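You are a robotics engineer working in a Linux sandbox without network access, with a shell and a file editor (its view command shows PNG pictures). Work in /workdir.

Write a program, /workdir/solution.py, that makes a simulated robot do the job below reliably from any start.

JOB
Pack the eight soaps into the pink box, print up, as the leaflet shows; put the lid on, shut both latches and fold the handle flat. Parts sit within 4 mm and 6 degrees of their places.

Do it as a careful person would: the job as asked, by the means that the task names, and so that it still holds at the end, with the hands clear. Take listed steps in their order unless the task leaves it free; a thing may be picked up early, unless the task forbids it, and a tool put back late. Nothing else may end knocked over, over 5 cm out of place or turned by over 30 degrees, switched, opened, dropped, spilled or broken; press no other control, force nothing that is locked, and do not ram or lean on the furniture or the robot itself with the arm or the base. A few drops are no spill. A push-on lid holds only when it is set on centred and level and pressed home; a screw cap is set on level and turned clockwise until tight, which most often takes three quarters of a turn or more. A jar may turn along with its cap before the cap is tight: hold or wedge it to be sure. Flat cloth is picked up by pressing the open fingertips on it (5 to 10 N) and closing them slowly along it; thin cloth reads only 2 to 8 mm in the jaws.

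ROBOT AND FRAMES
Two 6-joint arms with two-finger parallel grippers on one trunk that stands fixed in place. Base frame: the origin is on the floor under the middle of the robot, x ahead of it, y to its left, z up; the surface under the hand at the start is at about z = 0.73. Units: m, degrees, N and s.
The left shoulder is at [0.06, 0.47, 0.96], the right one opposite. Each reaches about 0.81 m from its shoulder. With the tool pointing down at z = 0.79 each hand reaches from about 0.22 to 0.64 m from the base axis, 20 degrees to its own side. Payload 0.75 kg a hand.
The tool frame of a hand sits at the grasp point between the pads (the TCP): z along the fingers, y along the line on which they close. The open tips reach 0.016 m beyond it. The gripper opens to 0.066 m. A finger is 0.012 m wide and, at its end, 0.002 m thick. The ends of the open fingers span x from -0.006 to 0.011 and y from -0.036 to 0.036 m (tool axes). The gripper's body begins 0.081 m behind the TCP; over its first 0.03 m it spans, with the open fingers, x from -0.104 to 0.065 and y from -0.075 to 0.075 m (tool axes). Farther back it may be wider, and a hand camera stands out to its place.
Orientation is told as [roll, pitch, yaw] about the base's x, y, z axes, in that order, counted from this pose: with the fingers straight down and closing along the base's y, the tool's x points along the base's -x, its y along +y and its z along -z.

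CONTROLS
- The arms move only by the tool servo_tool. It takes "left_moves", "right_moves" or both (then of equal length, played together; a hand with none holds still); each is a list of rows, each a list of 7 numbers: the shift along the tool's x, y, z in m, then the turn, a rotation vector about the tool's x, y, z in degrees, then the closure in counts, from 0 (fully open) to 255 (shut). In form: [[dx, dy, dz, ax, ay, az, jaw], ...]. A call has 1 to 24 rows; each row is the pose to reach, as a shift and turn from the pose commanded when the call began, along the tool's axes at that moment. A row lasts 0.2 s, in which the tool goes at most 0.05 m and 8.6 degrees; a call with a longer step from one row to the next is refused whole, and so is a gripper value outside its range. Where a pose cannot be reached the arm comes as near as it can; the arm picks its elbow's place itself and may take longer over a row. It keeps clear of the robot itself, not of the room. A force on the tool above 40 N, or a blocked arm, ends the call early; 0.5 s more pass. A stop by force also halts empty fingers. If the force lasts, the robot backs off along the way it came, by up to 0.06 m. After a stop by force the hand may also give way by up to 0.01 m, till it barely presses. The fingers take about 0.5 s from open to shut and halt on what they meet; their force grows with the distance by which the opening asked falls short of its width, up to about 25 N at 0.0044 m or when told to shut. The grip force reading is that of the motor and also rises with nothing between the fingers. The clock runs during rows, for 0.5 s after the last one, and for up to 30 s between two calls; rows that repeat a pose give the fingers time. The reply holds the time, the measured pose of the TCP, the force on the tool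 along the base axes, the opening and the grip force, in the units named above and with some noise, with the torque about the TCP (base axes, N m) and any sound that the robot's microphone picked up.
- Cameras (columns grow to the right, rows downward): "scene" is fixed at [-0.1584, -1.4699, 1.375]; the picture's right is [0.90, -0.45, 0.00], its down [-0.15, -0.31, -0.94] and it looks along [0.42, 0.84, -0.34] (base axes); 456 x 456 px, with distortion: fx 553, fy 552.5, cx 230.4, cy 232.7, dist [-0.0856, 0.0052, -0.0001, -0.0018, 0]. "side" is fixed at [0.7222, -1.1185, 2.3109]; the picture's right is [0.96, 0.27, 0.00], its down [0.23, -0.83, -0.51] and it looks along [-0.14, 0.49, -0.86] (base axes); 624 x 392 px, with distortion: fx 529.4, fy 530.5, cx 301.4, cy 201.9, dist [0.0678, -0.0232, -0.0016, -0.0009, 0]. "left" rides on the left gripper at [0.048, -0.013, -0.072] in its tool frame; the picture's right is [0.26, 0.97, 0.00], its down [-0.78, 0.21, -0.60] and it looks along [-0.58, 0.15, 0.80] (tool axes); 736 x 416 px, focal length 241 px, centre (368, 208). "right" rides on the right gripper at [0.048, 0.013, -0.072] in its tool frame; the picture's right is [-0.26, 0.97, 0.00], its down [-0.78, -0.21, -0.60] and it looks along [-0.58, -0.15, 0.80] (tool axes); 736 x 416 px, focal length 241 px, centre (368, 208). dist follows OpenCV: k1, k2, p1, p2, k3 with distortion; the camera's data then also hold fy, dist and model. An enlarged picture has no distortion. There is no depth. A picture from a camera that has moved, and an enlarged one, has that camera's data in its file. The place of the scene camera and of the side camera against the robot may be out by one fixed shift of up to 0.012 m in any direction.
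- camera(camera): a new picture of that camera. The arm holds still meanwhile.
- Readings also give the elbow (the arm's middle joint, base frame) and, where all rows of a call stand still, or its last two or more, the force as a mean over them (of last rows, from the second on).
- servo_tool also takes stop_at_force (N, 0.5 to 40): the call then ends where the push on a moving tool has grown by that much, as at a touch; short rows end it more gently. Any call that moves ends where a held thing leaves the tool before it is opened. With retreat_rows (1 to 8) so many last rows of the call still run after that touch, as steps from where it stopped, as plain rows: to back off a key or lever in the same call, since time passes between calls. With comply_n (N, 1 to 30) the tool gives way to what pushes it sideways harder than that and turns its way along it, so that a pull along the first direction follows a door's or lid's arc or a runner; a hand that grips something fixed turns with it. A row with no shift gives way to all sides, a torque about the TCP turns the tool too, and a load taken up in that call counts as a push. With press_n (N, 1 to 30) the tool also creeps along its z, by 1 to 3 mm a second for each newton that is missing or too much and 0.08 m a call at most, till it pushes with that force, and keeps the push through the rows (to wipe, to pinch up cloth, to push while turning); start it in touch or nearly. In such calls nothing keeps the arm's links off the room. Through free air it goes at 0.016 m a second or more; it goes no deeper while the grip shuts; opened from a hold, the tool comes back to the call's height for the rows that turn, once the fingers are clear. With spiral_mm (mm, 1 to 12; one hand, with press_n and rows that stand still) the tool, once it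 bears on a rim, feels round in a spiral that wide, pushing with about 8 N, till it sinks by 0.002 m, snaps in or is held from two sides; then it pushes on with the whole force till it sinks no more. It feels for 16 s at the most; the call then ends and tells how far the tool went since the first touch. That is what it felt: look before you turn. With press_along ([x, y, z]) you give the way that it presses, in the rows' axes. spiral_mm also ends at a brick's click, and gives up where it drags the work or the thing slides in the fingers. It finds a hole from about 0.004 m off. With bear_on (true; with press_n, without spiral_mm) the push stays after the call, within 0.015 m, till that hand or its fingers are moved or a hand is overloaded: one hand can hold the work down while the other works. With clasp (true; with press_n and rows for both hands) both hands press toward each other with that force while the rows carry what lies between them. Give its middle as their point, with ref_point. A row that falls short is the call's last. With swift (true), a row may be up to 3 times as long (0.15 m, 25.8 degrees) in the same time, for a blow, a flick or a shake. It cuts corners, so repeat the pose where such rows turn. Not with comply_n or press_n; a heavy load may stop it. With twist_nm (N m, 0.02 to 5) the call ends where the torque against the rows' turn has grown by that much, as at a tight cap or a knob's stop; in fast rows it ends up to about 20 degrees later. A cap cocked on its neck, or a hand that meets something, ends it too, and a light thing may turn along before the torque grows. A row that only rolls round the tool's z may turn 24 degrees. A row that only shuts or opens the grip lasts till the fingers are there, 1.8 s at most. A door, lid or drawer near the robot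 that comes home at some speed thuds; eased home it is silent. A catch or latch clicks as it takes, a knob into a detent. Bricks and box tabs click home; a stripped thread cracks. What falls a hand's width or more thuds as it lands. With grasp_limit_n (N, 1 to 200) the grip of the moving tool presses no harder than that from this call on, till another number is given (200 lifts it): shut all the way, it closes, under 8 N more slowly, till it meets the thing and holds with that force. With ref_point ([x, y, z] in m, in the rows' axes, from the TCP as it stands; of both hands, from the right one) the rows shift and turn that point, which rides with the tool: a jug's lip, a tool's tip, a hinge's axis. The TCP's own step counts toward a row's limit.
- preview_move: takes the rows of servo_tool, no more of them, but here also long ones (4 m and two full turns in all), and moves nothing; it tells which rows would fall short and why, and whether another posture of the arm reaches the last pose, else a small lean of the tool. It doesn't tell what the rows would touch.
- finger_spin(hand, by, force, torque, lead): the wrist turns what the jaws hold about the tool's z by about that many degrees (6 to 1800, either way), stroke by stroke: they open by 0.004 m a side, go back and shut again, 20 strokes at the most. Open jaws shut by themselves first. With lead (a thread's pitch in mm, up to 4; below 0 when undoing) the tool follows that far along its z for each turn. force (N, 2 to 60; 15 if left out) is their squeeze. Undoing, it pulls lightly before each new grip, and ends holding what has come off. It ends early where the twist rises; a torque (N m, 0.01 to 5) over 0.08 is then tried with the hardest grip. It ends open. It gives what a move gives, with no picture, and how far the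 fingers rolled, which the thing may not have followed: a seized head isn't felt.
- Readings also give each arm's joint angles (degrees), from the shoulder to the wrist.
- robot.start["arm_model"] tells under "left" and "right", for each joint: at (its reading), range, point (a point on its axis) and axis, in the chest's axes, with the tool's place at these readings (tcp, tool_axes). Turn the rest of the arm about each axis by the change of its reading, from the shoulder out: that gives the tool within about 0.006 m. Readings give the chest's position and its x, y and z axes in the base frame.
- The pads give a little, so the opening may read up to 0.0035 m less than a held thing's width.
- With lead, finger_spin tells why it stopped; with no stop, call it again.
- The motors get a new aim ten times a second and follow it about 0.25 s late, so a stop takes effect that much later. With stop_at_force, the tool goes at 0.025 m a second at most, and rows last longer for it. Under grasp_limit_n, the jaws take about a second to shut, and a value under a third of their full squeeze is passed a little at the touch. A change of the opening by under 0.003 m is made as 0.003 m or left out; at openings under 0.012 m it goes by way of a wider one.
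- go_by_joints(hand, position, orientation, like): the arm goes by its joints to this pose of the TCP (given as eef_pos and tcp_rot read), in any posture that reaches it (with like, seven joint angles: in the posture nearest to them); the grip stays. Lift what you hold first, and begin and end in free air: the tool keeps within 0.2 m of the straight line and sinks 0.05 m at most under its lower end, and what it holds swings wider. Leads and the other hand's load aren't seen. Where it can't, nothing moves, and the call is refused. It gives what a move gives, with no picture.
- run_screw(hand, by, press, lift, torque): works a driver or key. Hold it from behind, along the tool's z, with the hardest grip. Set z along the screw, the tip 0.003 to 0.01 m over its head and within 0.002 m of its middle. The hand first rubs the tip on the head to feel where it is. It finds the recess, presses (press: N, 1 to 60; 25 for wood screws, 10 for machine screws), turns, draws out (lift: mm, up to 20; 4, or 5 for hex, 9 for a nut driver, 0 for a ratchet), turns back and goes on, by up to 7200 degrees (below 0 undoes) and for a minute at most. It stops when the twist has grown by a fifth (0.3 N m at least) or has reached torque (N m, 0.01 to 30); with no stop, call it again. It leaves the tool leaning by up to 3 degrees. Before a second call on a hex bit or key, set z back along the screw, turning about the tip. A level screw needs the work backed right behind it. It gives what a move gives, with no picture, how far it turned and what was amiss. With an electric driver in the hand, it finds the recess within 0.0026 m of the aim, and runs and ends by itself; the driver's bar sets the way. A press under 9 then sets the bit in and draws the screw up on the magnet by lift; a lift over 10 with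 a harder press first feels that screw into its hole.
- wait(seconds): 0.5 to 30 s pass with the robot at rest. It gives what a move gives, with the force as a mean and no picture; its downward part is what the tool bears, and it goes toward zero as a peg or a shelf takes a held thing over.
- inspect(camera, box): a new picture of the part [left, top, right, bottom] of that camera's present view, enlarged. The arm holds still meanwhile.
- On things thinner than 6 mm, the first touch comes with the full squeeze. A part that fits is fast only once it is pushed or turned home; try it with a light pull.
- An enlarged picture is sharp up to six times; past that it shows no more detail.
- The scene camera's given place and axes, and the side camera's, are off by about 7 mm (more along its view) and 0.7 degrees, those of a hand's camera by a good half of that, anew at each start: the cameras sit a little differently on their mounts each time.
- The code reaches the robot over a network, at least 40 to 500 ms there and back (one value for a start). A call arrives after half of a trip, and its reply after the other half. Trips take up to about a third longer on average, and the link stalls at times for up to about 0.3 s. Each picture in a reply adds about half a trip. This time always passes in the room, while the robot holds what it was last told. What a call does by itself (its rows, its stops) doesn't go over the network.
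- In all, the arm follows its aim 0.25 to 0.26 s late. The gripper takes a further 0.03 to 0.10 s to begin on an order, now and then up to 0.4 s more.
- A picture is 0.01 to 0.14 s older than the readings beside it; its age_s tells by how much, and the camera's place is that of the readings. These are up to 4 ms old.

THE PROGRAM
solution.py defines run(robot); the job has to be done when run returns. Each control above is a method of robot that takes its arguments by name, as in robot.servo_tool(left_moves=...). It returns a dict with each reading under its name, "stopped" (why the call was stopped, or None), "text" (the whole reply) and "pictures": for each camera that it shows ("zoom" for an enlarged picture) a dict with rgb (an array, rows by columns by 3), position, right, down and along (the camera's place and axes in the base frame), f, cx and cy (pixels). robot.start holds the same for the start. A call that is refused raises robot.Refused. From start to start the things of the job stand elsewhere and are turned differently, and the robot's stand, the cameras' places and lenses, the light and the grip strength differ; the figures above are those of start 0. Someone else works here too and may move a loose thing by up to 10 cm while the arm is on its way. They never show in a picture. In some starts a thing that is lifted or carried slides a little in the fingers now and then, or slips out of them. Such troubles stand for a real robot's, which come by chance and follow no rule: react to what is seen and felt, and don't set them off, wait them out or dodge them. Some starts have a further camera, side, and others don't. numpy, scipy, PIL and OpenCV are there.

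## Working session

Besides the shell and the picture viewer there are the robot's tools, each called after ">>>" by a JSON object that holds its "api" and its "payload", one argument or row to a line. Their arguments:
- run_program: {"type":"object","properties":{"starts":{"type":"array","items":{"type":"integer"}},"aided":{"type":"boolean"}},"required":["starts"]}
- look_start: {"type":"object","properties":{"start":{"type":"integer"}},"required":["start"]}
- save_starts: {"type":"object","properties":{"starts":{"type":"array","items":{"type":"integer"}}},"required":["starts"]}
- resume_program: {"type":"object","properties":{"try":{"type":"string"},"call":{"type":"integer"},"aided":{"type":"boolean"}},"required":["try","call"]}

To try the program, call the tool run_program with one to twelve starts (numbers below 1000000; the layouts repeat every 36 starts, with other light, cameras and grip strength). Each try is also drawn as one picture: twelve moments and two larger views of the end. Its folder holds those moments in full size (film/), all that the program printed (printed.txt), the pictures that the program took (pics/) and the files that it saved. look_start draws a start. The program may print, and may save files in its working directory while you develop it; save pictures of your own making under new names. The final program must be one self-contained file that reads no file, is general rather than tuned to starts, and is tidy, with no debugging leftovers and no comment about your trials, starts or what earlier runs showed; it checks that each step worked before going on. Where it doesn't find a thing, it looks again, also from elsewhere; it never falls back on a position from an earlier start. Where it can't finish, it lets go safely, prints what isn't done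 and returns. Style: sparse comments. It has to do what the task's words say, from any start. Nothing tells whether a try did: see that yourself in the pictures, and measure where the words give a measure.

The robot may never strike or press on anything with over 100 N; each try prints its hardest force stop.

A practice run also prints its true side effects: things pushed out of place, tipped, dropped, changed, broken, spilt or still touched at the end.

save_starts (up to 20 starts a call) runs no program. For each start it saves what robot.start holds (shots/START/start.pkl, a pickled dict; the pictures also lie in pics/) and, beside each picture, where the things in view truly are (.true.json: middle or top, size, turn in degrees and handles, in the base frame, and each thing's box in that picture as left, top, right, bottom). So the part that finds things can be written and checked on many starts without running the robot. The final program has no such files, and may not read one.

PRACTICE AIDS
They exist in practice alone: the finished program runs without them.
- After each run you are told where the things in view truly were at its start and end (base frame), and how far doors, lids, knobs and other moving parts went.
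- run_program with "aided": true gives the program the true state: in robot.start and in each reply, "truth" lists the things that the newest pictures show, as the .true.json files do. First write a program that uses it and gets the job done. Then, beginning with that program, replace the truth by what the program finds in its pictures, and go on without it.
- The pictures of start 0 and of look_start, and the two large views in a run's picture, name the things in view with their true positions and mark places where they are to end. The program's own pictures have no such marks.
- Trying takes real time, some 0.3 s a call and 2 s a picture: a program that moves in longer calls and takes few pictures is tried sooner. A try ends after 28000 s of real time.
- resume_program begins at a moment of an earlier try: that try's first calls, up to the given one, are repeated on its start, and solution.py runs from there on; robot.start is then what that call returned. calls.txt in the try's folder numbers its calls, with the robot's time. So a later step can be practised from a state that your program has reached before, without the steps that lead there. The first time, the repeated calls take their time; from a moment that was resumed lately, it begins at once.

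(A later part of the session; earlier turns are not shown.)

```bash
cd /workdir && cat dev/src/h_handle.py
```

```text
# ---------------------------------------------------------------- moving things about

DRAG_FORCE = 14


def grip_width(thing):
    return SOAP[thing.kind][1] if thing.kind in SOAP else 0.0065


class Handling(Scene):
    def __init__(self, robot):
        super().__init__(robot)
        self.attempted, self.failures = [], []

    def approach(self, thing, hold, height=0.045):
        """Hovers over a thing until a fresh picture finds it right under the hand."""
        arm = self.take(hold.hand)
        arm.opening, self.attempted = hold.opening, [self.pose(thing) @ hold.grip]
        for _ in range(3):
            planned = self.pose(thing)
            self.glance(arm, thing, up(height) @ planned @ hold.grip)
            change = to_twist(inv(planned) @ self.pose(thing))
            if norm(change[:2]) > 0.02 or abs(change[5]) > 12 * DEG:
                raise Setback(f'the {thing.name} lies elsewhere')
            if norm(change[:2]) < 0.008:
                break
        T = self.pose(thing) @ hold.grip
        if gaps(self.layout(thing), apply(T, hold.points)).min() < 0:
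            raise Setback(f'something is in the way at the {thing.name}')
        return arm, T

    def lower(self, arm, T, point=TIP, slack=0.002):
        """Goes down to T; False if something holds the tool up."""
        arm.line(T, step=0.012)
        for _ in range(3):
            high = arm.miss(T, point)[2]
            if high < slack or high > 0.007 or arm.pressed:
                break
            arm.line(up(-0.001) @ T)
        return arm.miss(T, point)[2] < slack + 0.002

    def grasp(self, arm, thing, T, lift):
        """Goes down round a thing, shuts the fingers on it and lifts it."""
        top = apply(self.pose(thing), BODY[thing.kind])[:, 2].max()
        above = up(top + 0.007 - apply(T, gripper_points(arm.opening))[:, 2].min()) @ T
        arm.line(above, learn=True)
        arm.settle(above)
        if not self.lower(arm, T):
            raise Setback(f'a finger landed on the {thing.name}')
        opening = arm.opening
        arm.fingers(0)
        if not -0.005 < arm.gap - grip_width(thing) < 0.003:
            arm.fingers(opening)
            raise Setback(f'the fingers missed the {thing.name}')
        arm.held, arm.grasp, thing.packed = thing, inv(arm.tool) @ self.pose(thing), False
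        arm.line(up(lift) @ arm.tool, step=0.012)
        self.check_held(arm)

    def pick(self, thing, hold):
        arm, T = self.approach(thing, hold)
        self.grasp(arm, thing, T, 0.04)
        return arm

    def check_held(self, arm):
        """Looks at what the hand holds, and at what else is in view."""
        view = self.observe(arm)
        if view.grasp is None:
            arm.fingers(0)
            if not -0.005 < arm.gap - grip_width(arm.held) < 0.003:
                raise Setback(f'the {arm.held.name} has slipped')
            view = self.observe(arm)
        return view

    def release(self, arm):
        thing, T = arm.held, arm.tool @ arm.grasp
        arm.fingers(OPEN if thing.kind in SOAP else 0.04)
        arm.held = None
        middle = apply(T, [[0, 0, (TABLE - thing.table_z) / 2]])[0]
        self.estimate.put(thing, flat(*middle[:2], yaw_of(T)), doubt=(0.004, 0.004, 3))

    def set_down(self, arm, goal):
        arm.travel(up(0.035) @ goal @ inv(arm.grasp), self.layout())
        self.observe(arm)
        self.lower(arm, up(-0.0005) @ goal @ inv(arm.grasp), arm.grasp)
        arm.held.z = arm.held.table_z
        self.release(arm)
        arm.line(HOVER @ arm.tool, step=0.015)

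    def put_aside(self, arm):
        """Sets what the hand holds down on the nearest free place."""
        thing, layout, here = arm.held, self.layout(), arm.tool @ arm.grasp
        planner = Planner(self.estimate, layout, self.front)
        goals = planner.places(thing, np.arange(0.27, 0.62, 0.03), np.arange(-0.75, 0.35, 0.03),
                               yaw_of(here) + np.arange(-90, 91, 45))
        cost, blocked = planner.holding(Hold('carry', arm.hand, inv(arm.grasp), 0), goals[:, None], layout)
        room = gaps(layout, apply(goals, SPACE[thing.kind])).min(1)
        cost += norm(goals[:, :2, 3] - here[:2, 3]) + 2 * ramp(-room, -0.04, -0.01) + 10 * (blocked.any(1) | (room < 0.01))
        if cost.min() > 10:
            raise Setback(f'no free place for the {thing.name}')
        self.set_down(arm, goals[cost.argmin()])

    def carry(self, move):
        self.set_down(self.pick(move.thing, move.hold), move.goal)

    def slide(self, move):
        """Pinches the box's rim and slides the box along the table."""
        hold = move.hold
        arm, T = self.approach(self.box, hold)
        arm.line(up(0.02) @ T, learn=True)
        arm.settle(up(0.02) @ T, across=0.0015)
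        self.lower(arm, T)
        arm.fingers(0)
        before = self.pose(self.box)
        grip = inv(before) @ arm.tool
        try:
            if not 0.006 < arm.gap < 0.02:
                raise Setback('the fingers missed the rim')
            arm.line(*between(before, move.goal, np.linspace(0.25, 1, 4)) @ grip, step=0.015)
        finally:
            self.estimate.put(self.box, arm.tool @ inv(grip), doubt=(0.01, 0.01, 5))
            self.box_moved(before)
            arm.fingers(hold.opening)
        arm.line(HOVER @ arm.tool)
        self.look_in_box(arm)

    def drag(self, move):
        """Presses the fingertips on a thing and draws it along the table."""
        thing, hold = move.thing, move.hold
        arm, T = self.approach(thing, hold, 0.035)
        arm.line(up(0.012) @ T, learn=True)
        arm.press(T, DRAG_FORCE / 2)
        arm.press(up(arm.miss(T)[2]) @ T, DRAG_FORCE)
        start, way = self.pose(thing), (move.goal @ hold.grip - T)[:3, 3] * [1, 1, 0]
        steps, height = int(norm(way) / 0.04) + 1, arm.miss(T)[2]
        print('pressing', (arm.miss(T) * 1000).round(1), arm.force, arm.q.round(), (arm.command - arm.q).round(1))  # DEBUG
        for part in np.arange(1, steps + 1) / steps:
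            arm.press(up(height) @ pose(part * way + 0.006 * unit(way)) @ T, DRAG_FORCE)
            print('dragging', (arm.miss(T) * 1000).round(1), arm.force)  # DEBUG
            if arm.miss(T)[2] < height - 0.008:
                break
            height = arm.miss(T)[2]
            self.estimate.put(thing, pose(arm.miss(T)) @ start, doubt=(0.02, 0.02, 15))
        arm.line(HOVER @ up(height - arm.miss(T)[2]) @ arm.tool)
        self.glance(arm, thing, arm.tool)
        if (self.pose(thing) - start)[:3, 3] @ unit(way) < 0.3 * norm(way):
            raise Setback(f'the {thing.name} does not follow the fingers')

    def make(self, move):
        print('move', move.thing.kind, move.hold.how, move.hold.hand, self.pose(move.thing)[:2, 3].round(3), move.goal[:2, 3].round(3), yaw_of(move.goal).round())  # DEBUG
        {'carry': self.carry, 'slide': self.slide, 'drag': self.drag}[move.hold.how](move)

    def planner(self):
        self.search([thing for thing in self.loose() if not thing.known])
        return Planner(self.estimate, self.layout(), self.front, self.failures)

    def fetch(self, kind, holds):
        """Gets a thing of this kind into the right hand, making room and handing it over as needed."""
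        for _ in range(10):
            planner = self.planner()
            move = planner.toward_pick([thing for thing in self.loose() if thing.kind == kind], holds, [self.box])
            if not move:
                break
            if move.goal is None:
                return self.pick(move.thing, move.hold)
            self.make(move)
        raise Setback(f'no {NAMES[kind]} comes within reach')

    def look_in_box(self, arm, distance=0.22):
        box = self.pose(self.box)
        yaw = wrap(yaw_of(box) - 90, 180) + 15
        T = self.viewpoint(arm, box[:3, 3] + [0, 0, BOX_HEIGHT], distance, [yaw], (-10, 0, 10, 20), (-0.08, -0.27, 1))
        view = self.glance(arm, self.box, T)
        if arm.held and norm((self.pose(self.box) - box)[:2, 3]) > 0.015:
            raise Setback('the box has been moved')
        return view

    def back_off(self, arm):
        """Draws the hand straight up from between things."""
        points = apply(arm.tool, arm.points())
        near = gaps({self.box: self.pose(self.box)}, points)[0] < 0.01
        rise = TABLE + (BOX_HEIGHT + 0.025 if near else 0.07) - points[:, 2].min()
        if rise > 0.005:
            arm.go([arm.raised(arm.q, part * rise) for part in (0.33, 0.67, 1)], learn=False)

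    def recover(self):
        """Frees both hands after a setback; the hold that was last tried is avoided from now on."""
        self.failures, self.attempted = self.failures + self.attempted, []
        for arm in self.arms.values():
            thing = arm.held
            if thing:
                arm.fingers(0)
                if arm.gap < max(grip_width(thing) - 0.008, 0.0015):
                    self.estimate.put(thing, arm.tool @ arm.grasp, thing.table_z)
                    arm.held, thing.known = None, False
            self.back_off(arm)
            if arm.held:
                self.observe(arm)
                self.put_aside(arm)
```

```bash
cd /workdir && cat dev/src/g_look.py dev/src/c_world.py
```

```text
# ---------------------------------------------------------------- looking

EDGES = {'box': box_edges, 'lid': lid_edges, 'closed': closed_edges}
# What a thing looks like from above: its colour, its half sizes and their height in its frame.
TOPS = {'box': ('box', RIM_OUT[:2], 0.14), 'lid': ('lid', LID_OUT[:2], 0.013), 'closed': ('lid', LID_OUT[:2], 0.152),
        **{kind: (kind, size[:2] / 2, 0) for kind, size in SOAP.items()}}
FACE = {kind: grid(np.linspace(-0.42, 0.42, 6) * size[0], np.linspace(-0.4, 0.4, 3) * size[1], [0])
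        for kind, size in SOAP.items()}
FACE['box'], FACE['lid'] = outline_points(RIM_OUT, BOX_HEIGHT, 5, 3, 1)[0], outline_points(LID_OUT, 0.013, 5, 3, 1)[0]
LEAST_PART = {'box': 0.2, 'lid': 0.4, 'red': 0.4, 'green': 0.4, 'cream': 0.4}
CLEAR_RAY = (0, -0.47, 1)
PARKED = {'left': flat(0.3, 0.42, -10, 1.04) @ DOWN, 'right': flat(0.3, -0.55, 0, 1.04) @ DOWN}
SQUARE = {'left': [-15, -35], 'right': [15, 35]}
LOOKOUTS = (('left', 0.27, 0.22), ('left', 0.42, 0.2), ('left', 0.58, 0.2), ('right', 0.3, -0.15), ('right', 0.47, -0.1),
            ('right', 0.64, -0.2), ('right', 0.6, -0.6), ('right', 0.45, -0.65), ('right', 0.3, -0.62))


class Scene:
    """The things on the table and the means to keep track of them."""

    def __init__(self, robot):
        self.robot, self.estimate = robot, Estimate()
        self.arms = {hand: Arm(robot, hand, self.estimate) for hand in HANDS}
        self.box, self.lid, self.leaflet, self.platform = map(self.estimate.new_thing, ('box', 'lid', 'leaflet', 'platform'))
        self.soaps = [self.estimate.new_thing(kind) for kind in ['red'] * 4 + ['green', 'cream'] * 2]
        self.things, self.pose = [self.box, self.lid, *self.soaps], self.estimate.pose
        self.front, self.busy, self.surveyed, self.patches = 1.0, None, False, []

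    def loose(self):
        held = [arm.held for arm in self.arms.values()]
        return [thing for thing in self.things if thing not in held and not thing.packed]

    def layout(self, *leave_out):
        layout = {thing: self.pose(thing) for thing in self.loose() if thing.found}
        if self.lid.packed:
            layout[self.lid] = up(LID_SEAT) @ self.pose(self.box)
        layout[self.leaflet] = (self.pose(self.leaflet) if self.leaflet.found else flat(0.6, 0.16, 0)) @ LEANING
        return without({**layout, self.platform: np.eye(4)}, *leave_out)

    def shape(self, thing):
        return 'closed' if thing is self.box and self.lid.packed else thing.kind

    def take(self, hand):
        """The arm to work with, once the other is out of its way."""
        if self.busy != hand:
            other = self.arms['left' if hand == 'right' else 'right']
            other.travel(PARKED[other.hand], self.layout())
        self.busy = hand
        return self.arms[hand]

    def viewpoint(self, arm, point, distance, yaws=None, tilts=(-10, 3, 15, 28, 40), ray=CLEAR_RAY):
        away = point - SHOULDER[arm.hand]
        yaws = np.arctan2(away[1], away[0]) / DEG + np.array([0, 25, -25]) if yaws is None else yaws
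        for more, tilt, yaw in itertools.product((0, 0.05, 0.1, 0.16), tilts, yaws):
            T = turn('z', yaw) @ turn('y', -tilt) @ DOWN
            T[:3, 3] = point - apply(T @ arm.mount, [unit(np.array(ray)) * (distance + more)])[0]
            q, points = arm.joints_for(T), apply(T, arm.points())
            if min(joint_margin(q), q[2] - 15) > 2 and gaps(self.layout(), points).min() > 0.02:
                return T
        raise Setback(f'the {arm.hand} arm has no place to look from')

    def look_at(self, arm, point, distance, *choices):
        arm.travel(self.viewpoint(arm, np.asarray(point), distance, *choices), self.layout())
        return self.observe(arm)

    def calibrate(self, arm):
        """Finds the camera's seat from the fingers in its picture, and its white balance from the table."""
        fits, nominal = [], camera_mount(arm.hand)
        for opening in (0.042, OPEN, 0.05, 0.034, OPEN):
            arm.fingers(opening)
            view = arm.picture()
            sighting = see_fingers(view, nominal, arm.gap)
            if sighting and sighting.match > 0.7:
                fits.append(to_twist(inv(sighting.T @ nominal)))
            agreeing = [fit for fit in fits if norm((fit - fits[-1])[:3]) < 0.001]
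            if len(agreeing) > 1 and opening == OPEN:
                arm.mount = nominal @ from_twist(np.mean(agreeing, 0))
                view.hide_fingers(arm.mount, arm.gap)
                colours, seen = view.rectify(view.rgb, inv(arm.tool @ arm.mount) @ flat(0.52, -0.22, 0), (125, 45), 0.01)
                colours = colours[seen > 0] + 1
                grey = np.median(colours / colours.mean(1, keepdims=True), 0)
                arm.balance = arm.balance / grey
                return
        raise Setback(f'the {arm.hand} camera does not show its fingers clearly')

    def camera(self, view):
        return self.estimate.tool(view.hand, view.q, view.load) @ view.mount

    def visible(self, view, thing):
        """The part of a thing's upper face that this picture should show well."""
        camera, points = self.camera(view), apply(self.pose(thing), FACE[thing.kind])
        local, rays = apply(inv(camera), points), camera[:3, 3] - points
        shown = ((sample(view.free, view.project(local)) > 0.99) & (local[:, 2] > 0.02)
                 & (unit(rays)[:, 2] > (0.55 if thing.kind in SOAP else 0.42)) & (norm(rays) < (0.5 if thing.kind in SOAP else 0.65)))
        if thing.packed:
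            above = [other for other in self.soaps if other.packed and other.z > thing.z + 0.02
                     and norm((self.pose(other) - self.pose(thing))[:2, 3]) < 0.045]
            line = points[:, None] + rays[:, None] * np.linspace(0, 1, 25)[:, None]
            shown &= (wall_gap(apply(inv(self.pose(self.box)), line)) > 0) & (not above)
        return shown.mean()

    def box_moved(self, before):
        """Moves what is packed along with the box, whose two ends look alike."""
        if (inv(before) @ self.pose(self.box))[0, 0] < 0:
            self.estimate.x[self.box.slots[2]] += 180
        for soap in self.soaps:
            if soap.packed:
                self.estimate.put(soap, self.pose(self.box) @ inv(before) @ self.pose(soap), doubt=(0.005, 0.005, 2))

    def accept(self, view, thing, sighting, z=None):
        """Takes in a sighting of a thing that lies level, where it was or somewhere new."""
        estimate, before = self.estimate, self.pose(thing)
        if not (thing.known and estimate.update(thing, view, sighting)):
            saved = estimate.x.copy(), estimate.P.copy(), thing.z
            estimate.put(thing, self.camera(view) @ sighting.T, z)
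            if not estimate.update(thing, view, sighting):
                estimate.x, estimate.P, thing.z = saved
                return False
            if thing is self.box:
                self.box_moved(before)
        thing.found = thing.known = True
        view.sightings[thing] = sighting
        return True

    def refresh(self, view, thing):
        T = inv(self.camera(view)) @ self.pose(thing)
        if thing.kind in SOAP:
            sighting = see_soap(view, thing.kind, T) or see_soap(view, thing.kind, T, 0.026, np.arange(-24, 25, 6))
        else:
            edges = EDGES[self.shape(thing)]
            sighting = (see_outline(view, T, edges, (6, 4, 3, 3), 0.85) or see_outline(view, T, edges, match=0.7)
                        or see_outline(view, search_outline(view, T, edges), edges))
        return bool(sighting) and self.accept(view, thing, sighting)

    def glance(self, arm, thing, T):
        """Looks at a thing from T, and from a little aside if glare or the fingers hide it there."""
        for aside in T @ pose([(0, 0, 0), (0.03, 0, -0.04), (0.02, 0.035, -0.075), (0.02, -0.035, -0.075)]):
            room = gaps(self.layout(), apply(np.stack([aside, T]), arm.points())).min(1)
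            if joint_margin(arm.joints_for(aside)) > -3 and room[0] >= min(room[1], 0.015):
                arm.travel(aside, self.layout())
                if abs(arm.gap - arm.opening) > 0.004 and not arm.held:
                    arm.fingers(arm.opening)
                view = self.observe(arm)
                if thing in view.sightings or self.refresh(view, thing):
                    return view
        thing.known = False
        raise Setback(f'the {thing.name} is not where it was')

    def scan(self, view, kind):
        """Searches a picture for things of this kind that aren't where they were thought to be."""
        things = [thing for thing in self.loose() if thing.kind == kind]
        z = things[0].table_z
        colour, half, top = TOPS[self.shape(things[0])]
        blobs = find_blobs(view, self.camera(view), colour, half, z + top, 6 if kind in SOAP else 2, 0.012 if kind in SOAP else 0.03)
        before = self.camera(view)
        self.patches += [(score, kind, (x, y)) for x, y, _, score in blobs if score > 0.25]
        for x, y, yaw, _ in sorted(blobs, key=lambda blob: norm(blob[:2] - before[:2, 3]) * (kind in SOAP)):
            T = inv(before) @ flat(x, y, yaw, z)
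            if kind in SOAP:
                sighting = see_soap(view, kind, T, 0.014, np.add.outer([0, 180], [-12, -6, 0, 6, 12]).ravel())
            else:
                sighting = see_outline(view, T, EDGES[self.shape(things[0])], (24, 16, 12, 8, 6, 4, 3, 3))
            if not sighting or sighting.seen < 0.5 or norm(sighting.T[:3, 3]) > 0.65:
                continue
            place = (self.camera(view) @ sighting.T)[:2, 3]
            away = {thing: norm(self.pose(thing)[:2, 3] - place) for thing in things}
            options = ([thing for thing in things if thing.known and away[thing] < 0.045]
                       or [thing for thing in things if not thing.known])
            if options and min(options, key=away.get) not in view.sightings:
                self.accept(view, min(options, key=away.get), sighting, z)

    def observe(self, arm):
        """Takes a picture and brings all that it shows up to date."""
        view = arm.picture()
        view.hide_fingers(arm.mount, arm.gap)
        view.sightings, view.grasp = {}, None
        if arm.held:
            kind, T = arm.held.kind, inv(arm.mount) @ arm.grasp
            if kind in SOAP:
                sighting = see_soap(view, kind, T, 0.01) or see_soap(view, kind, T @ shift(z=-0.008), 0.03)
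            else:
                sighting = see_outline(view, T, lid_edges, (16, 12, 8, 6, 4, 3, 3))
                if sighting:
                    # Only the long edges show, so the lid is taken to hang from the same spot of its handle.
                    pinch = apply(inv(arm.mount), [[TIP[0, 3], 0, 0.002]])
                    sighting.T = sighting.T @ shift((apply(inv(sighting.T), pinch) - apply(inv(T), pinch))[0, 0])
            if sighting:
                arm.grasp = view.grasp = arm.mount @ sighting.T
            view.hide(apply(inv(arm.mount) @ arm.grasp, BODY[kind]), 5)
        self.check(view, [self.box], arm.held)
        if not self.lid.packed:
            self.check(view, [soap for soap in self.soaps if soap.packed and self.box.known], arm.held)
            free = view.free.copy()
            if self.box.known:
                view.hide(apply(inv(self.camera(view)) @ self.pose(self.box), BODY['box']), 2)
            self.check(view, [thing for thing in self.loose() if thing is not self.box], arm.held)
            view.free = free
        return view

    def check(self, view, things, held):
        for thing in things:
            if thing.known and thing is not held:
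                self.estimate.loosen(thing, (0.0001, 0.0001, 0.03))
                part = 0.5 if self.shape(thing) == 'closed' else self.visible(view, thing)
                if part > LEAST_PART[thing.kind] and not self.refresh(view, thing) and not thing.packed:
                    thing.known = part < (0.6 if thing is self.box else 0.9)
        for kind in dict.fromkeys(thing.kind for thing in things if not thing.known and thing in self.loose()):
            self.scan(view, kind)

    def find_leaflet(self, view):
        """The foot of the leaflet is where a wide bright sheet begins behind the bare table."""
        best, cell = (0.2, None), 0.005
        for yaw in np.arange(-12, 13, 2):
            T = flat(0.68, 0.16, yaw)
            bright, seen = view.rectify(colour_map(view, 'leaflet'), inv(self.camera(view)) @ T, (151, 81), cell)
            kernel = np.pad(np.ones((84, 5), np.float32), ((0, 0), (5, 0)), constant_values=-1)
            kernel = np.pad(kernel, ((6, 6), (0, 0)))
            kernel[:6, 5:] = kernel[-6:, 5:] = -1
            score = cv2.filter2D((bright - 0.5) * seen, -1, kernel / 420, borderType=cv2.BORDER_CONSTANT)
            _, top, _, (column, row) = cv2.minMaxLoc(score)
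            best = max(best, (top, T @ shift((column - 40.5) * cell, (row - 75) * cell)), key=lambda item: item[0])
        if best[1] is not None and best[0] > 0.4:
            self.estimate.put(self.leaflet, best[1])
            self.leaflet.found = True

    def look_round(self, thing, place, sides=3):
        """Looks for a thing of this kind at a place from one side after the other, since glare can hide it."""
        point = np.array([*place, thing.table_z + TOPS[self.shape(thing)][2]])
        hands = sorted(HANDS, key=lambda hand: norm(SHOULDER[hand] - point) - 0.1 * (hand == self.busy))
        missing = [other for other in self.things if other.kind == thing.kind and not other.known]
        for hand, tilts in [(hands[0], (0, 12, 25, 40)), (hands[0], (38, 25)), (hands[1], (10, 25, 40))][:sides]:
            try:
                T = self.viewpoint(self.arms[hand], point, 0.27 if thing.kind in SOAP else 0.33, None, tilts)
            except Setback:
                continue
            self.take(hand).travel(T, self.layout())
            self.observe(self.arms[hand])
            if any(other.known for other in missing):
                return

    def unexplained(self, kinds, visited):
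        """Patches of colour, best first, that lie at no known thing and have not been visited."""
        known = {thing: T for thing, T in self.layout().items() if thing.known or thing is self.leaflet}
        return [(kind, place) for _, kind, place in sorted(self.patches, reverse=True)
                if kind in kinds and 0.18 < place[0] < 0.75 and all(norm(np.subtract(place, other)) > 0.06 for other in visited)
                and gaps(known, np.array([[*place, TABLE + 0.02]])).min() > 0.012]

    def search(self, things):
        """Looks for these things where they last were, at patches of their colour, and from all round."""
        for thing in things:
            if thing.found and not thing.known:
                self.look_round(thing, self.pose(thing)[:2, 3], 1)
        lookouts, visited = list(itertools.product((False, True), LOOKOUTS)), []
        while missing := {thing.kind: thing for thing in things if not thing.known}:
            patches = self.unexplained(missing, visited)
            if patches and len(visited) < 3 + (2 * len(LOOKOUTS) - len(lookouts)) // 2:
                kind, place = patches[0]
                visited.append(place)
                self.look_round(missing[kind], place)
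            elif lookouts:
                again, (hand, x, y) = lookouts.pop(0)
                self.look_at(self.take(hand), (x + 0.06 * again, y, TABLE + 0.03), 0.36, None if again else SQUARE[hand])
            else:
                raise Setback('not found: ' + ', '.join(thing.name for thing in missing.values()))
        if all(thing.known for thing in self.loose()):
            self.patches = []

    def survey(self):
        """Finds everything; seeing things from several postures also tells the arms' errors."""
        for hand, point in (('right', (0.42, -0.27, 0.82)), ('left', (0.42, 0.14, 0.78))):
            arm = self.take(hand)
            arm.travel(self.viewpoint(arm, np.array(point), 0.38), self.layout())
            self.calibrate(arm)
            self.observe(arm)
            if hand == 'right':
                self.search([self.box])
                arm = self.take(hand)
                for yaw in (-25, 60):
                    self.look_at(arm, self.pose(self.box)[:3, 3] + [0, 0, BOX_HEIGHT], 0.25, [yaw, 20])
                self.look_at(arm, (0.48, -0.6, TABLE), 0.4)
        self.look_at(arm, (0.27, 0.22, TABLE + 0.03), 0.36, SQUARE['left'])
        self.look_at(arm, (0.38, 0.0, TABLE + 0.03), 0.36, [-50])
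        for point, yaws in (((0.58, 0.18), [-15, 0]), ((0.66, 0.1), [-25])):
            if not self.leaflet.found:
                self.find_leaflet(self.look_at(arm, (*point, TABLE + 0.03), 0.36, yaws))
        self.search(self.loose())
        self.front = min(apply(self.pose(thing), prism_points(*PRISMS[thing.kind][0]))[:, 0].min() for thing in self.loose())
        self.surveyed = True


# ---------------------------------------------------------------- where things and hands truly are

# An arm's errors: joint offsets, sag under gravity, the tool's and the shoulder's seat, and a
# part that wanders with the posture.
ERROR_SPREAD = np.r_[1.5, 2, 2, 3, 3, 3.5, 0.15, 0.3, 1.5, 1.5,
                     spread(0.003, 1), spread(0.004, 0.4), spread(0.0007, 0.15)]
ERRORS = len(ERROR_SPREAD)


def true_tool(hand, q, error, load):
    bent = q + error[..., :6]
    bent[..., 1:5] += error[..., 6:10] * (gravity_torques(hand, q, load) + [10, -4, 0, 0])
    seat = pose(SHOULDER[hand]) @ from_twist(error[..., 16:22]) @ pose(-SHOULDER[hand])
    return seat @ forward(hand, bent) @ from_twist(error[..., 10:16] + error[..., 22:])


class Thing:
    def __init__(self, kind, slots):
        self.kind, self.name, self.slots = kind, NAMES[kind], slots
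        self.z = self.table_z = TABLE + (SOAP[kind][2] if kind in SOAP else 0)
        self.lean, self.slot = np.eye(4), None
        self.found = self.known = self.packed = False


class Estimate:
    """A Kalman filter over both arms' errors and the place (x, y, yaw) of each thing."""

    def __init__(self):
        self.x, self.P = np.zeros(2 * ERRORS), np.diag(np.tile(ERROR_SPREAD, 2) ** 2)
        self.slots = {hand: np.arange(ERRORS) + i * ERRORS for i, hand in enumerate(HANDS)}
        self.last_joints = {hand: np.zeros(6) for hand in HANDS}

    def new_thing(self, kind):
        self.x, self.P = np.pad(self.x, (0, 3)), np.pad(self.P, (0, 3))
        return Thing(kind, np.arange(len(self.x) - 3, len(self.x)))

    def put(self, thing, T, z=None, doubt=(0.1, 0.1, 30)):
        self.x[thing.slots] = T[0, 3], T[1, 3], yaw_of(T)
        self.P[thing.slots] = self.P[:, thing.slots] = 0
        self.loosen(thing, doubt)
        if z is not None:
            thing.z, thing.lean = z, np.eye(4)

    def loosen(self, thing, doubt):
        self.P[thing.slots, thing.slots] += np.square(doubt)

    def pose(self, thing):
        return flat(*self.x[thing.slots], thing.z) @ thing.lean

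    def tool(self, hand, q, load):
        return true_tool(hand, q, self.x[self.slots[hand]], load)

    def joints(self, hand, T, load):
        """The joint readings at which the tool truly is at T."""
        aim = T
        for _ in range(4):
            q = joints(hand, aim)
            q[..., 2] = np.maximum(q[..., 2], 1)
            aim = forward(hand, q) @ inv(self.tool(hand, q, load)) @ T
        return joints(hand, aim)

    def follow(self, hand, q):
        kept = np.exp(-norm((q - self.last_joints[hand]) / [40, 40, 40, 80, 80, 120]))
        slots = self.slots[hand][-6:]
        self.x[slots] *= kept
        self.P[slots] *= kept
        self.P[:, slots] *= kept
        self.P[slots, slots] += (1 - kept ** 2) * ERROR_SPREAD[-6:] ** 2
        self.last_joints[hand] = q

    def doubt_arm(self, hand, doubt):
        slots = self.slots[hand][-6:]
        self.P[slots, slots] += doubt ** 2

    def update(self, thing, view, sighting, limit=35):
        """Takes in a sighting; False if it doesn't fit the thing lying as it was."""
        slots = np.r_[self.slots[view.hand], thing.slots]
        carry = adjoint(sighting.T)
        noise = (np.linalg.inv(sighting.information + np.diag(spread(0.1, 30) ** -2))
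                 + carry * spread(0.0004, 0.4 if thing.kind in SOAP else 0.1) ** 2 @ carry.T)
        x, step = self.x, 1e-5
        for _ in range(4):
            trial = x[slots] + step * np.eye(len(slots) + 1)[:, 1:]
            camera = true_tool(view.hand, view.q, trial[:, :ERRORS], view.load) @ view.mount
            miss = to_twist(sighting.T @ inv(flat(*trial[:, ERRORS:].T, thing.z) @ thing.lean) @ camera)
            H = (miss[0] - miss[1:]).T / step
            news = miss[0] + H @ (x - self.x)[slots]
            shared = self.P[:, slots] @ H.T
            trust = np.linalg.inv(H @ shared[slots] + noise)
            x = self.x + shared @ trust @ news
        self.surprise = news @ trust @ news
        if self.surprise > limit:
            return False
        self.x, self.P = x, self.P - shared @ trust @ shared.T
        self.P = (self.P + self.P.T) / 2
        return True
```

```bash
cd /workdir && cat dev/src/i_pack.py dev/src/j_close.py dev/src/k_run.py
```

```text
# ---------------------------------------------------------------- packing

SLOT_PITCH = 0.071
SLOTS = [('red', -1), ('red', 1), ('green', 0)] * 2 + [('cream', -1), ('cream', 1)]


def slot_pose(index):
    """Where a soap belongs, in the box's frame."""
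    column = SLOTS[index][1]
    top = BOX_FLOOR + sum(SOAP[kind][2] for kind, other in SLOTS[:index + 1] if other == column)
    return shift(column * SLOT_PITCH, 0, top) @ turn('z', 90)


def slot_grip(index):
    """In the first layer the hand leans, so that its cameras clear the rim and the walls."""
    return grip_pose(15, 0.016, 0.013) if index < 2 else grip_pose(9, 0.007, 0.013) if index == 2 else grip_pose(0, 0, 0.015)


def rocked(kind, roll, pitch):
    """A soap tipped about its middle and raised to stand on its lowest edge."""
    middle = up(-SOAP[kind][2] / 2)
    T = turn('y', pitch) @ turn('x', roll)
    half = SOAP[kind] / 2 - 0.003
    return up(np.abs(T[..., 2, :3]) @ half - half[2]) @ middle @ T @ inv(middle)


def handy(box):
    """Whether the right arm can fill a box that stands so, and the arms can reach its latches."""
    x, y, askew = box[..., 0, 3], box[..., 1, 3], wrap(yaw_of(box) - 90, 180)
    left_end = np.stack([x - 0.33 * np.sin(askew * DEG), y + 0.33 * np.cos(askew * DEG)], -1)
    return ((0.36 < x) & (x < 0.535) & (-0.335 < y) & (y < -0.2) & (np.abs(askew) < 17)
            & (norm(left_end - SHOULDER['left'][:2]) < 0.592))


class Packing(Handling):
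    def __init__(self, robot):
        super().__init__(robot)
        self.tries = [0] * len(SLOTS)

    @property
    def filled(self):
        return {soap.slot: soap for soap in self.soaps if soap.packed}

    def station_box(self):
        """Brings the box to where both arms can work on it, its long side toward the robot."""
        for _ in range(14):
            planner = self.planner()
            soaps = [soap for soap in self.loose() if soap.kind in SOAP]
            if handy(self.pose(self.box)) and (self.filled or not any(
                    planner.stranded(soap, self.box, self.pose(self.box)) for soap in soaps)):
                return
            goals = planner.places(self.box, np.arange(0.38, 0.53, 0.02), np.arange(-0.32, -0.21, 0.02),
                                   [82, 90, 98, -82, -90, -98])
            goals = goals[handy(shift(0.015, -0.012) @ goals)]
            cost = 12 * norm(goals[:, :2, 3] - [0.43, -0.27]) + np.abs(wrap(yaw_of(goals) - 95, 180)) / 20
            move = planner.toward_box_place(self.box, goals, cost)
            if not move:
                break
            self.make(move)
        raise Setback('no room for the box')

    def placing_pose(self, arm, slot):
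        """The tool's pose that sets the held soap in this slot, as level as the walls allow."""
        kind, box = arm.held.kind, self.pose(self.box)
        slot = max((slot, slot @ turn('z', 180)), key=lambda T: -(box @ T @ inv(arm.grasp))[0, 0])
        angles = grid(np.arange(-18.0, 19), np.arange(-6.0, 7, 2))
        tools = slot @ rocked(kind, *angles.T) @ inv(arm.grasp)
        room = wall_gap(apply(tools, gripper_points(OPEN)))
        best = (np.abs(angles) @ [1, 3] + 4000 * np.maximum(0.0045 - room, 0)).argmin()
        print('placing', angles[best], room[best].round(4))  # DEBUG
        if room[best] < 0.0005:
            raise Setback(f'the {arm.held.name} sits badly in the fingers')
        return box @ tools[best]

    def set_in(self, arm, index, slot):
        """Lowers the held soap to this place in the box and lets go."""
        soap, top = arm.held, TABLE + slot[2, 3]
        middle = up(-SOAP[soap.kind][2] / 2)
        T = self.placing_pose(arm, slot)
        rise = min((arm.tool @ arm.grasp)[2, 3], TABLE + BOX_HEIGHT + 0.025 + SOAP[soap.kind][2]) - top
        arm.line(up(rise) @ T, up(0.011) @ T, learn=True)
        for _ in range(3):
            grasp = arm.grasp
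            arm.settle(up(0.003) @ T, grasp @ middle, 0.0007, 0.002)
            self.check_held(arm)
            if (np.abs(to_twist(inv(grasp) @ arm.grasp)) > spread(0.0008, 1.5)).any():
                T = self.placing_pose(arm, slot)
            miss = arm.miss(T, arm.grasp @ middle)
            print('settled', (miss * 1000).round(1), arm.force)  # DEBUG
            if norm(miss[:2]) < 0.0016 and miss[2] < 0.006:
                break
        if miss[2] > 0.008:
            raise Setback(f'the {soap.name} does not go down')
        soap.z, soap.packed, soap.slot = top, True, index
        self.release(arm)
        # Seen from here and then from above with the rim, the soap tells the arm's error deep in the box.
        self.observe(arm)
        arm.line(up(TABLE + BOX_HEIGHT + 0.04 - top) @ arm.tool, step=0.015)

    def misfit(self, index):
        """How far a packed soap lies from its slot, as a part of what the job allows."""
        off = inv(self.pose(self.box) @ slot_pose(index)) @ self.pose(self.filled[index])
        return max(norm(off[:2, 3]) / 0.004, abs(wrap(yaw_of(off), 180)) / 6)

    def regrip(self, soap):
        """Takes hold of a soap in the box again."""
        arm, box, here = self.take('right'), self.pose(self.box), self.pose(soap)
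        here = here @ turn('z', 180 * (here[0, 0] < 0))
        choices = grid(np.arange(-20, 21, 2), np.arange(0, 25, 3), np.arange(-0.01, 0.031, 0.005))
        roll, tilt, offset = choices.T
        tools = (here @ shift(offset, 0, -0.009 - 0.033 * np.abs(np.sin(roll * DEG)))
                 @ turn('x', roll) @ turn('y', -tilt) @ DOWN @ inv(TIP))
        points = apply(tools, gripper_points(OPEN))
        room = wall_gap(apply(inv(box), points))
        others = {other: self.pose(other) for other in self.soaps if other.packed and other is not soap}
        if others:
            room = np.minimum(room, gaps(others, points).min(1) + 0.002)
        best = (np.abs(choices) @ [1, 0.3, 200] + 4000 * np.maximum(0.004 - room, 0)).argmin()
        print('regrip', choices[best], room[best])  # DEBUG
        if room[best] < 0:
            raise Setback(f'the fingers have no room at the {soap.name}')
        arm.opening = OPEN
        arm.travel(up(TABLE + BOX_HEIGHT + 0.04 - soap.z) @ tools[best], self.layout())
        self.grasp(arm, soap, tools[best], 0.012)
        return arm

    def pack_next(self):
        """Sets the next soap in, or one that is out of place again, and looks at the result."""
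        index = self.unfinished_slots()[0]
        slot = slot_pose(index)
        if index in self.filled:
            self.tries[index] += 1
            arm = self.regrip(self.filled[index])
        else:
            self.station_box()
            arm = self.fetch(SLOTS[index][0], either_way('carry', ['right'], [(slot_grip(index), 1)]))
            self.look_in_box(arm, 0.19)
            if not self.filled:
                # Nothing guides the hand in the empty box, so the first soap goes by way of its middle.
                slot[0, 3], self.tries[index] = 0, -1
        self.set_in(arm, index, slot)
        view = self.look_in_box(arm)
        soap = self.filled[index]
        off = inv(slot_pose(index)) @ inv(self.pose(self.box)) @ self.pose(soap)  # DEBUG
        print('PACKED', index, soap in view.sightings, self.box in view.sightings, (off[:2, 3] * 1000).round(1), wrap(yaw_of(off), 180).round(1), 'true', true_off(self, index))  # DEBUG

    def unfinished_slots(self):
        def uncovered(index):
            return not any(other > index and SLOTS[other][1] == SLOTS[index][1] for other in self.filled)

        askew = [index for index in self.filled if uncovered(index) and self.tries[index] < 4
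                 and self.misfit(index) > (0.65 + 0.08 * self.tries[index] if index == max(self.filled) else 0.92)]
        return askew + [index for index in range(len(SLOTS)) if index not in self.filled]


# ---------------------------------------------------------------- lid, latches and handle

LATCH_HINGE = shift(0.158, 0, -0.013)
HANDLE_HINGE, HANDLE_RADIUS = up(0.018), 0.0345
HANDLE = np.array([[side * x, 0, r] for side in (1, -1) for x, r in (
    (0.005, 0.0345), (0.015, 0.0345), (0.025, 0.0345), (0.035, 0.0338), (0.043, 0.031), (0.05, 0.026),
    (0.054, 0.019), (0.053, 0.012))])


# The lower fingertip's ways round a latch's hinge, in mm outward and up. Its pad first drags the hanging
# flap out by its end, then gets under it, lifts it and tips it toward the lid.
BEFORE_FLAP, UNDER_FLAP = (14, -33), (-3, -33)
DRAG_OUT = [(-3, -24), (7, -22), (16, -17), (22, -25), BEFORE_FLAP]
LIFT = [(0, -23), (9, -17), (16, -8), (19, 4), (16, 13), (11, 18), (6, 18), (1, 18), (-4, 18)]


def latch_tools(hinge, end, lean, swing, path):
    """Poses of a hand that points at the box's end, one finger over the other, its camera toward the robot."""
    x, z = np.transpose(path) / 1000
    turned = turn('z', swing) @ turn('y', lean) @ DOWN @ turn('z', end)
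    tip = TIP @ shift(0, -np.sign(turned[2, 1]) * OPEN / 2)
    return hinge @ shift(x + 0.0045 * abs(np.sin(swing * DEG)), 0.02 * np.sin(swing * DEG), z) @ turned @ inv(tip)


def handle_angle(view, lid):
    """How far the handle leans from upright toward the lid's y: where the picture is bluer than on both sides."""
    angles = np.arange(-94.0, 95)
    bar = view.project(apply(lid @ HANDLE_HINGE @ turn('x', -angles), HANDLE))
    along = np.concatenate([np.gradient(half, axis=1) for half in np.split(bar, 2, 1)], 1)
    across = unit(along)[..., ::-1] * [1, -1] * view.f / norm(lid[:3, 3])
    blue = blur(blueness(view.rgb), 0.8)
    inner = np.mean([sample(blue, bar + k * across) for k in (-0.0015, 0, 0.0015)], 0)
    outer = np.mean([sample(blue, bar + k * across) for k in (-0.007, 0.007)], 0)
    score = (np.clip(inner - outer, -0.01, 0.04) * (sample(view.free, bar) > 0.99)).mean(1)
    print('handle score', score.max().round(4))  # DEBUG
    return angles[score.argmax()] if score.max() > 0.006 else None


def latch_looks_shut(view, lid):
    """Whether the grey lip of the latch toward the lid's x reaches in over the lid's white tab."""
    ys = np.linspace(-0.022, 0.022, 12)
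    lip, white = (view.project(apply(lid @ LATCH_HINGE, grid(xs, ys, [0.0275]))) for xs in ([0, 0.0015], [-0.007, -0.009]))
    shown = (sample(view.free, lip) > 0.99) & (sample(view.free, white) > 0.99)
    print('lip', shown.sum(), np.median(brighter(sample(view.rgb, white), sample(view.rgb, lip))[shown]).round(3), np.median((blueness(sample(view.rgb, lip)) - blueness(sample(view.rgb, white)))[shown]).round(3))  # DEBUG
    return shown.sum() > 5 and np.median(brighter(sample(view.rgb, white), sample(view.rgb, lip))[shown]) > 0.13


class Closing(Packing):
    def __init__(self, robot):
        super().__init__(robot)
        self.open_ends, self.folded = [-90, 90], False

    def lid_frame(self, end=90):
        """The lid's pose with x toward the robot's left (90) or right (-90)."""
        lid = up(LID_SEAT) @ self.pose(self.box)
        return lid @ turn('z', 180 * (lid[1, 0] * end < 0))

    def seat_for(self, arm, grip):
        """The lid's place in the box's frame, the way round that suits the arm."""
        return max((flat(0, 0, flip, LID_SEAT) for flip in (0, 180)),
                   key=lambda T: joint_margin(arm.joints_for(HOVER @ self.pose(self.box) @ T @ grip)))

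    def try_seat(self, arm, seat):
        """Lowers the lid; gives how far its highest edge stays above its place."""
        def over(height):
            return up(height) @ self.pose(self.box) @ seat @ inv(arm.grasp)

        arm.line(over(0.022), learn=True)
        arm.settle(over(0.015), arm.grasp)
        self.check_held(arm)
        arm.settle(over(0.013), arm.grasp)
        self.lower(arm, over(-0.001), arm.grasp, 0.004)
        self.check_held(arm)
        lid = inv(self.pose(self.box)) @ arm.tool @ arm.grasp  # DEBUG
        print('lid', (lid[:3, 3] * 1000).round(1), tilt_of(lid).round(1), arm.force, true_lid(arm))  # DEBUG
        return apply(arm.tool @ arm.grasp, outline_points(LID_OUT, 0)[0])[:, 2].max() - TABLE - LID_SEAT

    def put_lid(self):
        self.station_box()
        arm, grip = self.take('right'), LID_HOLDS[0].grip
        self.look_in_box(arm)
        # The lid will hide the box, so the arm first sees it from the posture that sets the lid on.
        self.glance(arm, self.box, up(0.03) @ self.pose(self.box) @ self.seat_for(arm, grip) @ grip)
        self.fetch('lid', LID_HOLDS)
        seat = self.seat_for(arm, inv(arm.grasp))
        arm.travel(HOVER @ self.pose(self.box) @ seat @ inv(arm.grasp), self.layout())
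        self.check_held(arm)
        for x, y in ((0, 0), (4, 0), (-4, 0), (0, 3.5), (0, -3.5), (7, 0), (-7, 0)):
            high = self.try_seat(arm, shift(x / 1000, y / 1000) @ seat)
            if not 0.0065 < high < 0.025:
                break
            arm.line(up(0.02) @ arm.tool, step=0.012)
            self.check_held(arm)
        if high > 0.0065:
            raise Setback('the lid does not go down')
        self.lid.packed = True
        self.release(arm)
        arm.line(up(0.06) @ arm.tool, step=0.015)
        arm.opening = OPEN
        self.look_in_box(arm, 0.25)

    def see_closed(self, view, end=90):
        """The lid's frame as this picture's camera sees it."""
        if self.box not in view.sightings:
            self.box.known = False
            raise Setback('the box is not where it was')
        return view.sightings[self.box].T @ inv(self.pose(self.box)) @ self.lid_frame(end)

    def look_close(self, arm):
        """The arm's errors are little known where it points level, so each picture may shift it."""
        self.estimate.doubt_arm(arm.hand, spread(0.003, 0.4))
        a = inv(self.pose(self.box)) @ arm.tool @ TIP  # DEBUG
        view = self.observe(arm)
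        print('surprise', round(self.estimate.surprise), ((inv(self.pose(self.box)) @ arm.tool @ TIP - a)[:3, 3] * 1000).round(1))  # DEBUG
        return view

    def line_up(self, end):
        """Brings an arm before a latch; gives the arm, its poses along a path and a place to look from."""
        self.search([self.box])
        others = self.layout(self.box, self.lid)
        for swing, lean, hand in itertools.product((0, 10, -10, 20, -20, 30, -30, 42, -42), (88, 80), HANDS):
            def tools(*path):
                return latch_tools(self.lid_frame(end) @ LATCH_HINGE, end, lean, swing, path)

            def place(height):
                return up(height) @ tools(UNDER_FLAP)[0] @ shift(0.03, 0, -0.075)

            way = np.concatenate([[place(0.11), place(0)], tools(UNDER_FLAP, *LIFT)])
            q = self.arms[hand].joints_for(way)
            if joint_margin(q).min() > 3 and q[:, 2].min() > 20 and gaps(others, apply(way, gripper_points(OPEN))).min() > 0.015:
                arm = self.take(hand)
                arm.opening = OPEN
                for height in (0.11, 0):
                    arm.travel(place(height), self.layout())
                    self.see_closed(self.look_close(arm))
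                print('stroke', hand, swing, lean, q[2])  # DEBUG
                return arm, tools, place(0.11)
        raise Setback('a latch is out of reach')

    def stroke_latch(self, end):
        """Gives whether the latch clicked, and whether it looks shut."""
        arm, tools, place = self.line_up(end)
        def say(tag, p):  # DEBUG
            print(tag, p, (self.lid_frame(end)[:3, :3].T @ arm.miss(tools(p)[0]) * 1000).round(1), arm.force, (arm.command - arm.q).round(1))  # DEBUG
        for point in ((24, -44), (20, -24), BEFORE_FLAP):
            arm.line(*tools(point), learn=True)
        self.look_close(arm)
        arm.clicked = False
        for way in (DRAG_OUT, LIFT):
            for point in (BEFORE_FLAP, UNDER_FLAP):
                arm.settle(tools(point)[0], across=0.002, upright=0.002, tries=3)
                say('at', point)  # DEBUG
            for point in way:
                arm.line(*tools(point), step=0.008)
                say('at', point)  # DEBUG
                if arm.clicked or norm(arm.miss(tools(point)[0])) > 0.009:
                    break
        arm.line(shift(*0.025 * self.lid_frame(end)[:3, 0]) @ arm.tool, place)
        self.estimate.loosen(self.box, (0.003, 0.003, 1))
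        shut = latch_looks_shut(view := self.look_close(arm), self.see_closed(view, end))
        print('latch', arm.clicked, shut, angles(arm))  # DEBUG
        return arm.clicked, shut

    def shut_latch(self):
        clicked, shut = self.stroke_latch(self.open_ends[0])
        if not (shut and (clicked or self.stroke_latch(self.open_ends[0])[1])):
            raise Setback('a latch has not shut')
        self.open_ends.pop(0)

    def see_handle(self):
        self.search([self.box])
        arm, lid = self.take('right'), self.lid_frame()
        arm.opening = 0.03
        view = self.look_at(arm, lid[:3, 3] + [0, 0, 0.02], 0.28, yaw_of(lid) - np.array([40, 50]), (36, 28), (0, -0.45, 1))
        angle = handle_angle(view, self.see_closed(view))
        print('handle', angle, angles(arm))  # DEBUG
        if angle is None:
            raise Setback('the handle is not seen')
        return arm, angle

    def push_handle(self, arm, side, path):
        """Leads both fingertips along a path: mm toward one side of the handle's hinge and over it."""
        hinge, path = self.lid_frame() @ HANDLE_HINGE, np.array(path) / 1000
        for tilt in (0, 8, 16, 24):
            tools = hinge @ shift(0, side * path[:, 0], path[:, 1]) @ turn('z', -90) @ grip_pose(tilt, 0, 0)
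            if arm.joints_for(tools)[:, 2].min() > 17:
                break
        arm.travel(up(0.03) @ tools[0], self.layout())
        arm.line(tools[0], learn=True)
        arm.settle(tools[0], across=0.001, upright=0.002)
        arm.line(*tools[1:], step=0.008)
        print('pushed', (arm.miss(tools[-1]) * 1000).round(1), arm.force)  # DEBUG
        arm.line(up(0.03) @ shift(*(tools[-2] - tools[-1])[:3, 3] / 2) @ tools[-1])

    def fold_handle(self):
        """The handle folds to one side only; a light nudge tells which."""
        arm, angle = self.see_handle()
        for nudge, side in itertools.product((7, 11), (-1, 1)):
            if abs(angle) < 5:
                self.push_handle(arm, side, [(-21, 28), (nudge - 7, 28)])
                angle = self.see_handle()[1]
        if abs(angle) < 5:
            raise Setback('the handle does not give')
        side = np.sign(angle)
        if abs(angle) < 45:
            self.push_handle(arm, side, [(-21, 28), (0, 27), (12, 21), (22, 12)])
            angle = self.see_handle()[1]
        for depth in (0, -4, -8):
            if 45 <= abs(angle) < 84:
                reach, height = 34.5 * np.sin(abs(angle) * DEG), 34.5 * np.cos(angle * DEG)
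                self.push_handle(arm, side, [(reach, height + 12), (33, height / 2), (34, depth)])
                angle = self.see_handle()[1]
        if abs(angle) < 84:
            raise Setback('the handle is not flat')
        self.folded = True


# ---------------------------------------------------------------- the job

class Job(Closing):
    def steps(self):
        """Each step's name, whether it is still to do, and the action that works on it."""
        return (('freeing the hands', any(arm.held for arm in self.arms.values()), self.recover),
                ('finding the things', not self.surveyed, self.survey),
                ('packing the soaps', not self.lid.packed and bool(self.unfinished_slots()), self.pack_next),
                ('putting the lid on', not self.lid.packed, self.put_lid),
                ('shutting the latches', bool(self.open_ends), self.shut_latch),
                ('folding the handle', not self.folded, self.fold_handle))

    def attempt(self, action):
        try:
            action()
            return True
        except (Setback, self.robot.Refused) as setback:
            print('Setback:', setback)
            return False

    def work(self):
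        setbacks = 0
        while setbacks < 6:
            actions = [action for _, to_do, action in self.steps() if to_do]
            if not actions:
                break
            if self.attempt(actions[0]):
                setbacks, self.attempted = 0, []
                checkpoint(self)  # DEBUG
            else:
                setbacks += 1
                self.attempt(self.recover)
        for arm in self.arms.values():
            self.attempt(lambda: arm.travel(PARKED[arm.hand], self.layout()))
        left = [name for name, to_do, _ in self.steps() if to_do]
        print('Not done: ' + ', '.join(left) if left else 'The box is packed and shut.')


def run(robot):
    Job(robot).work()
```

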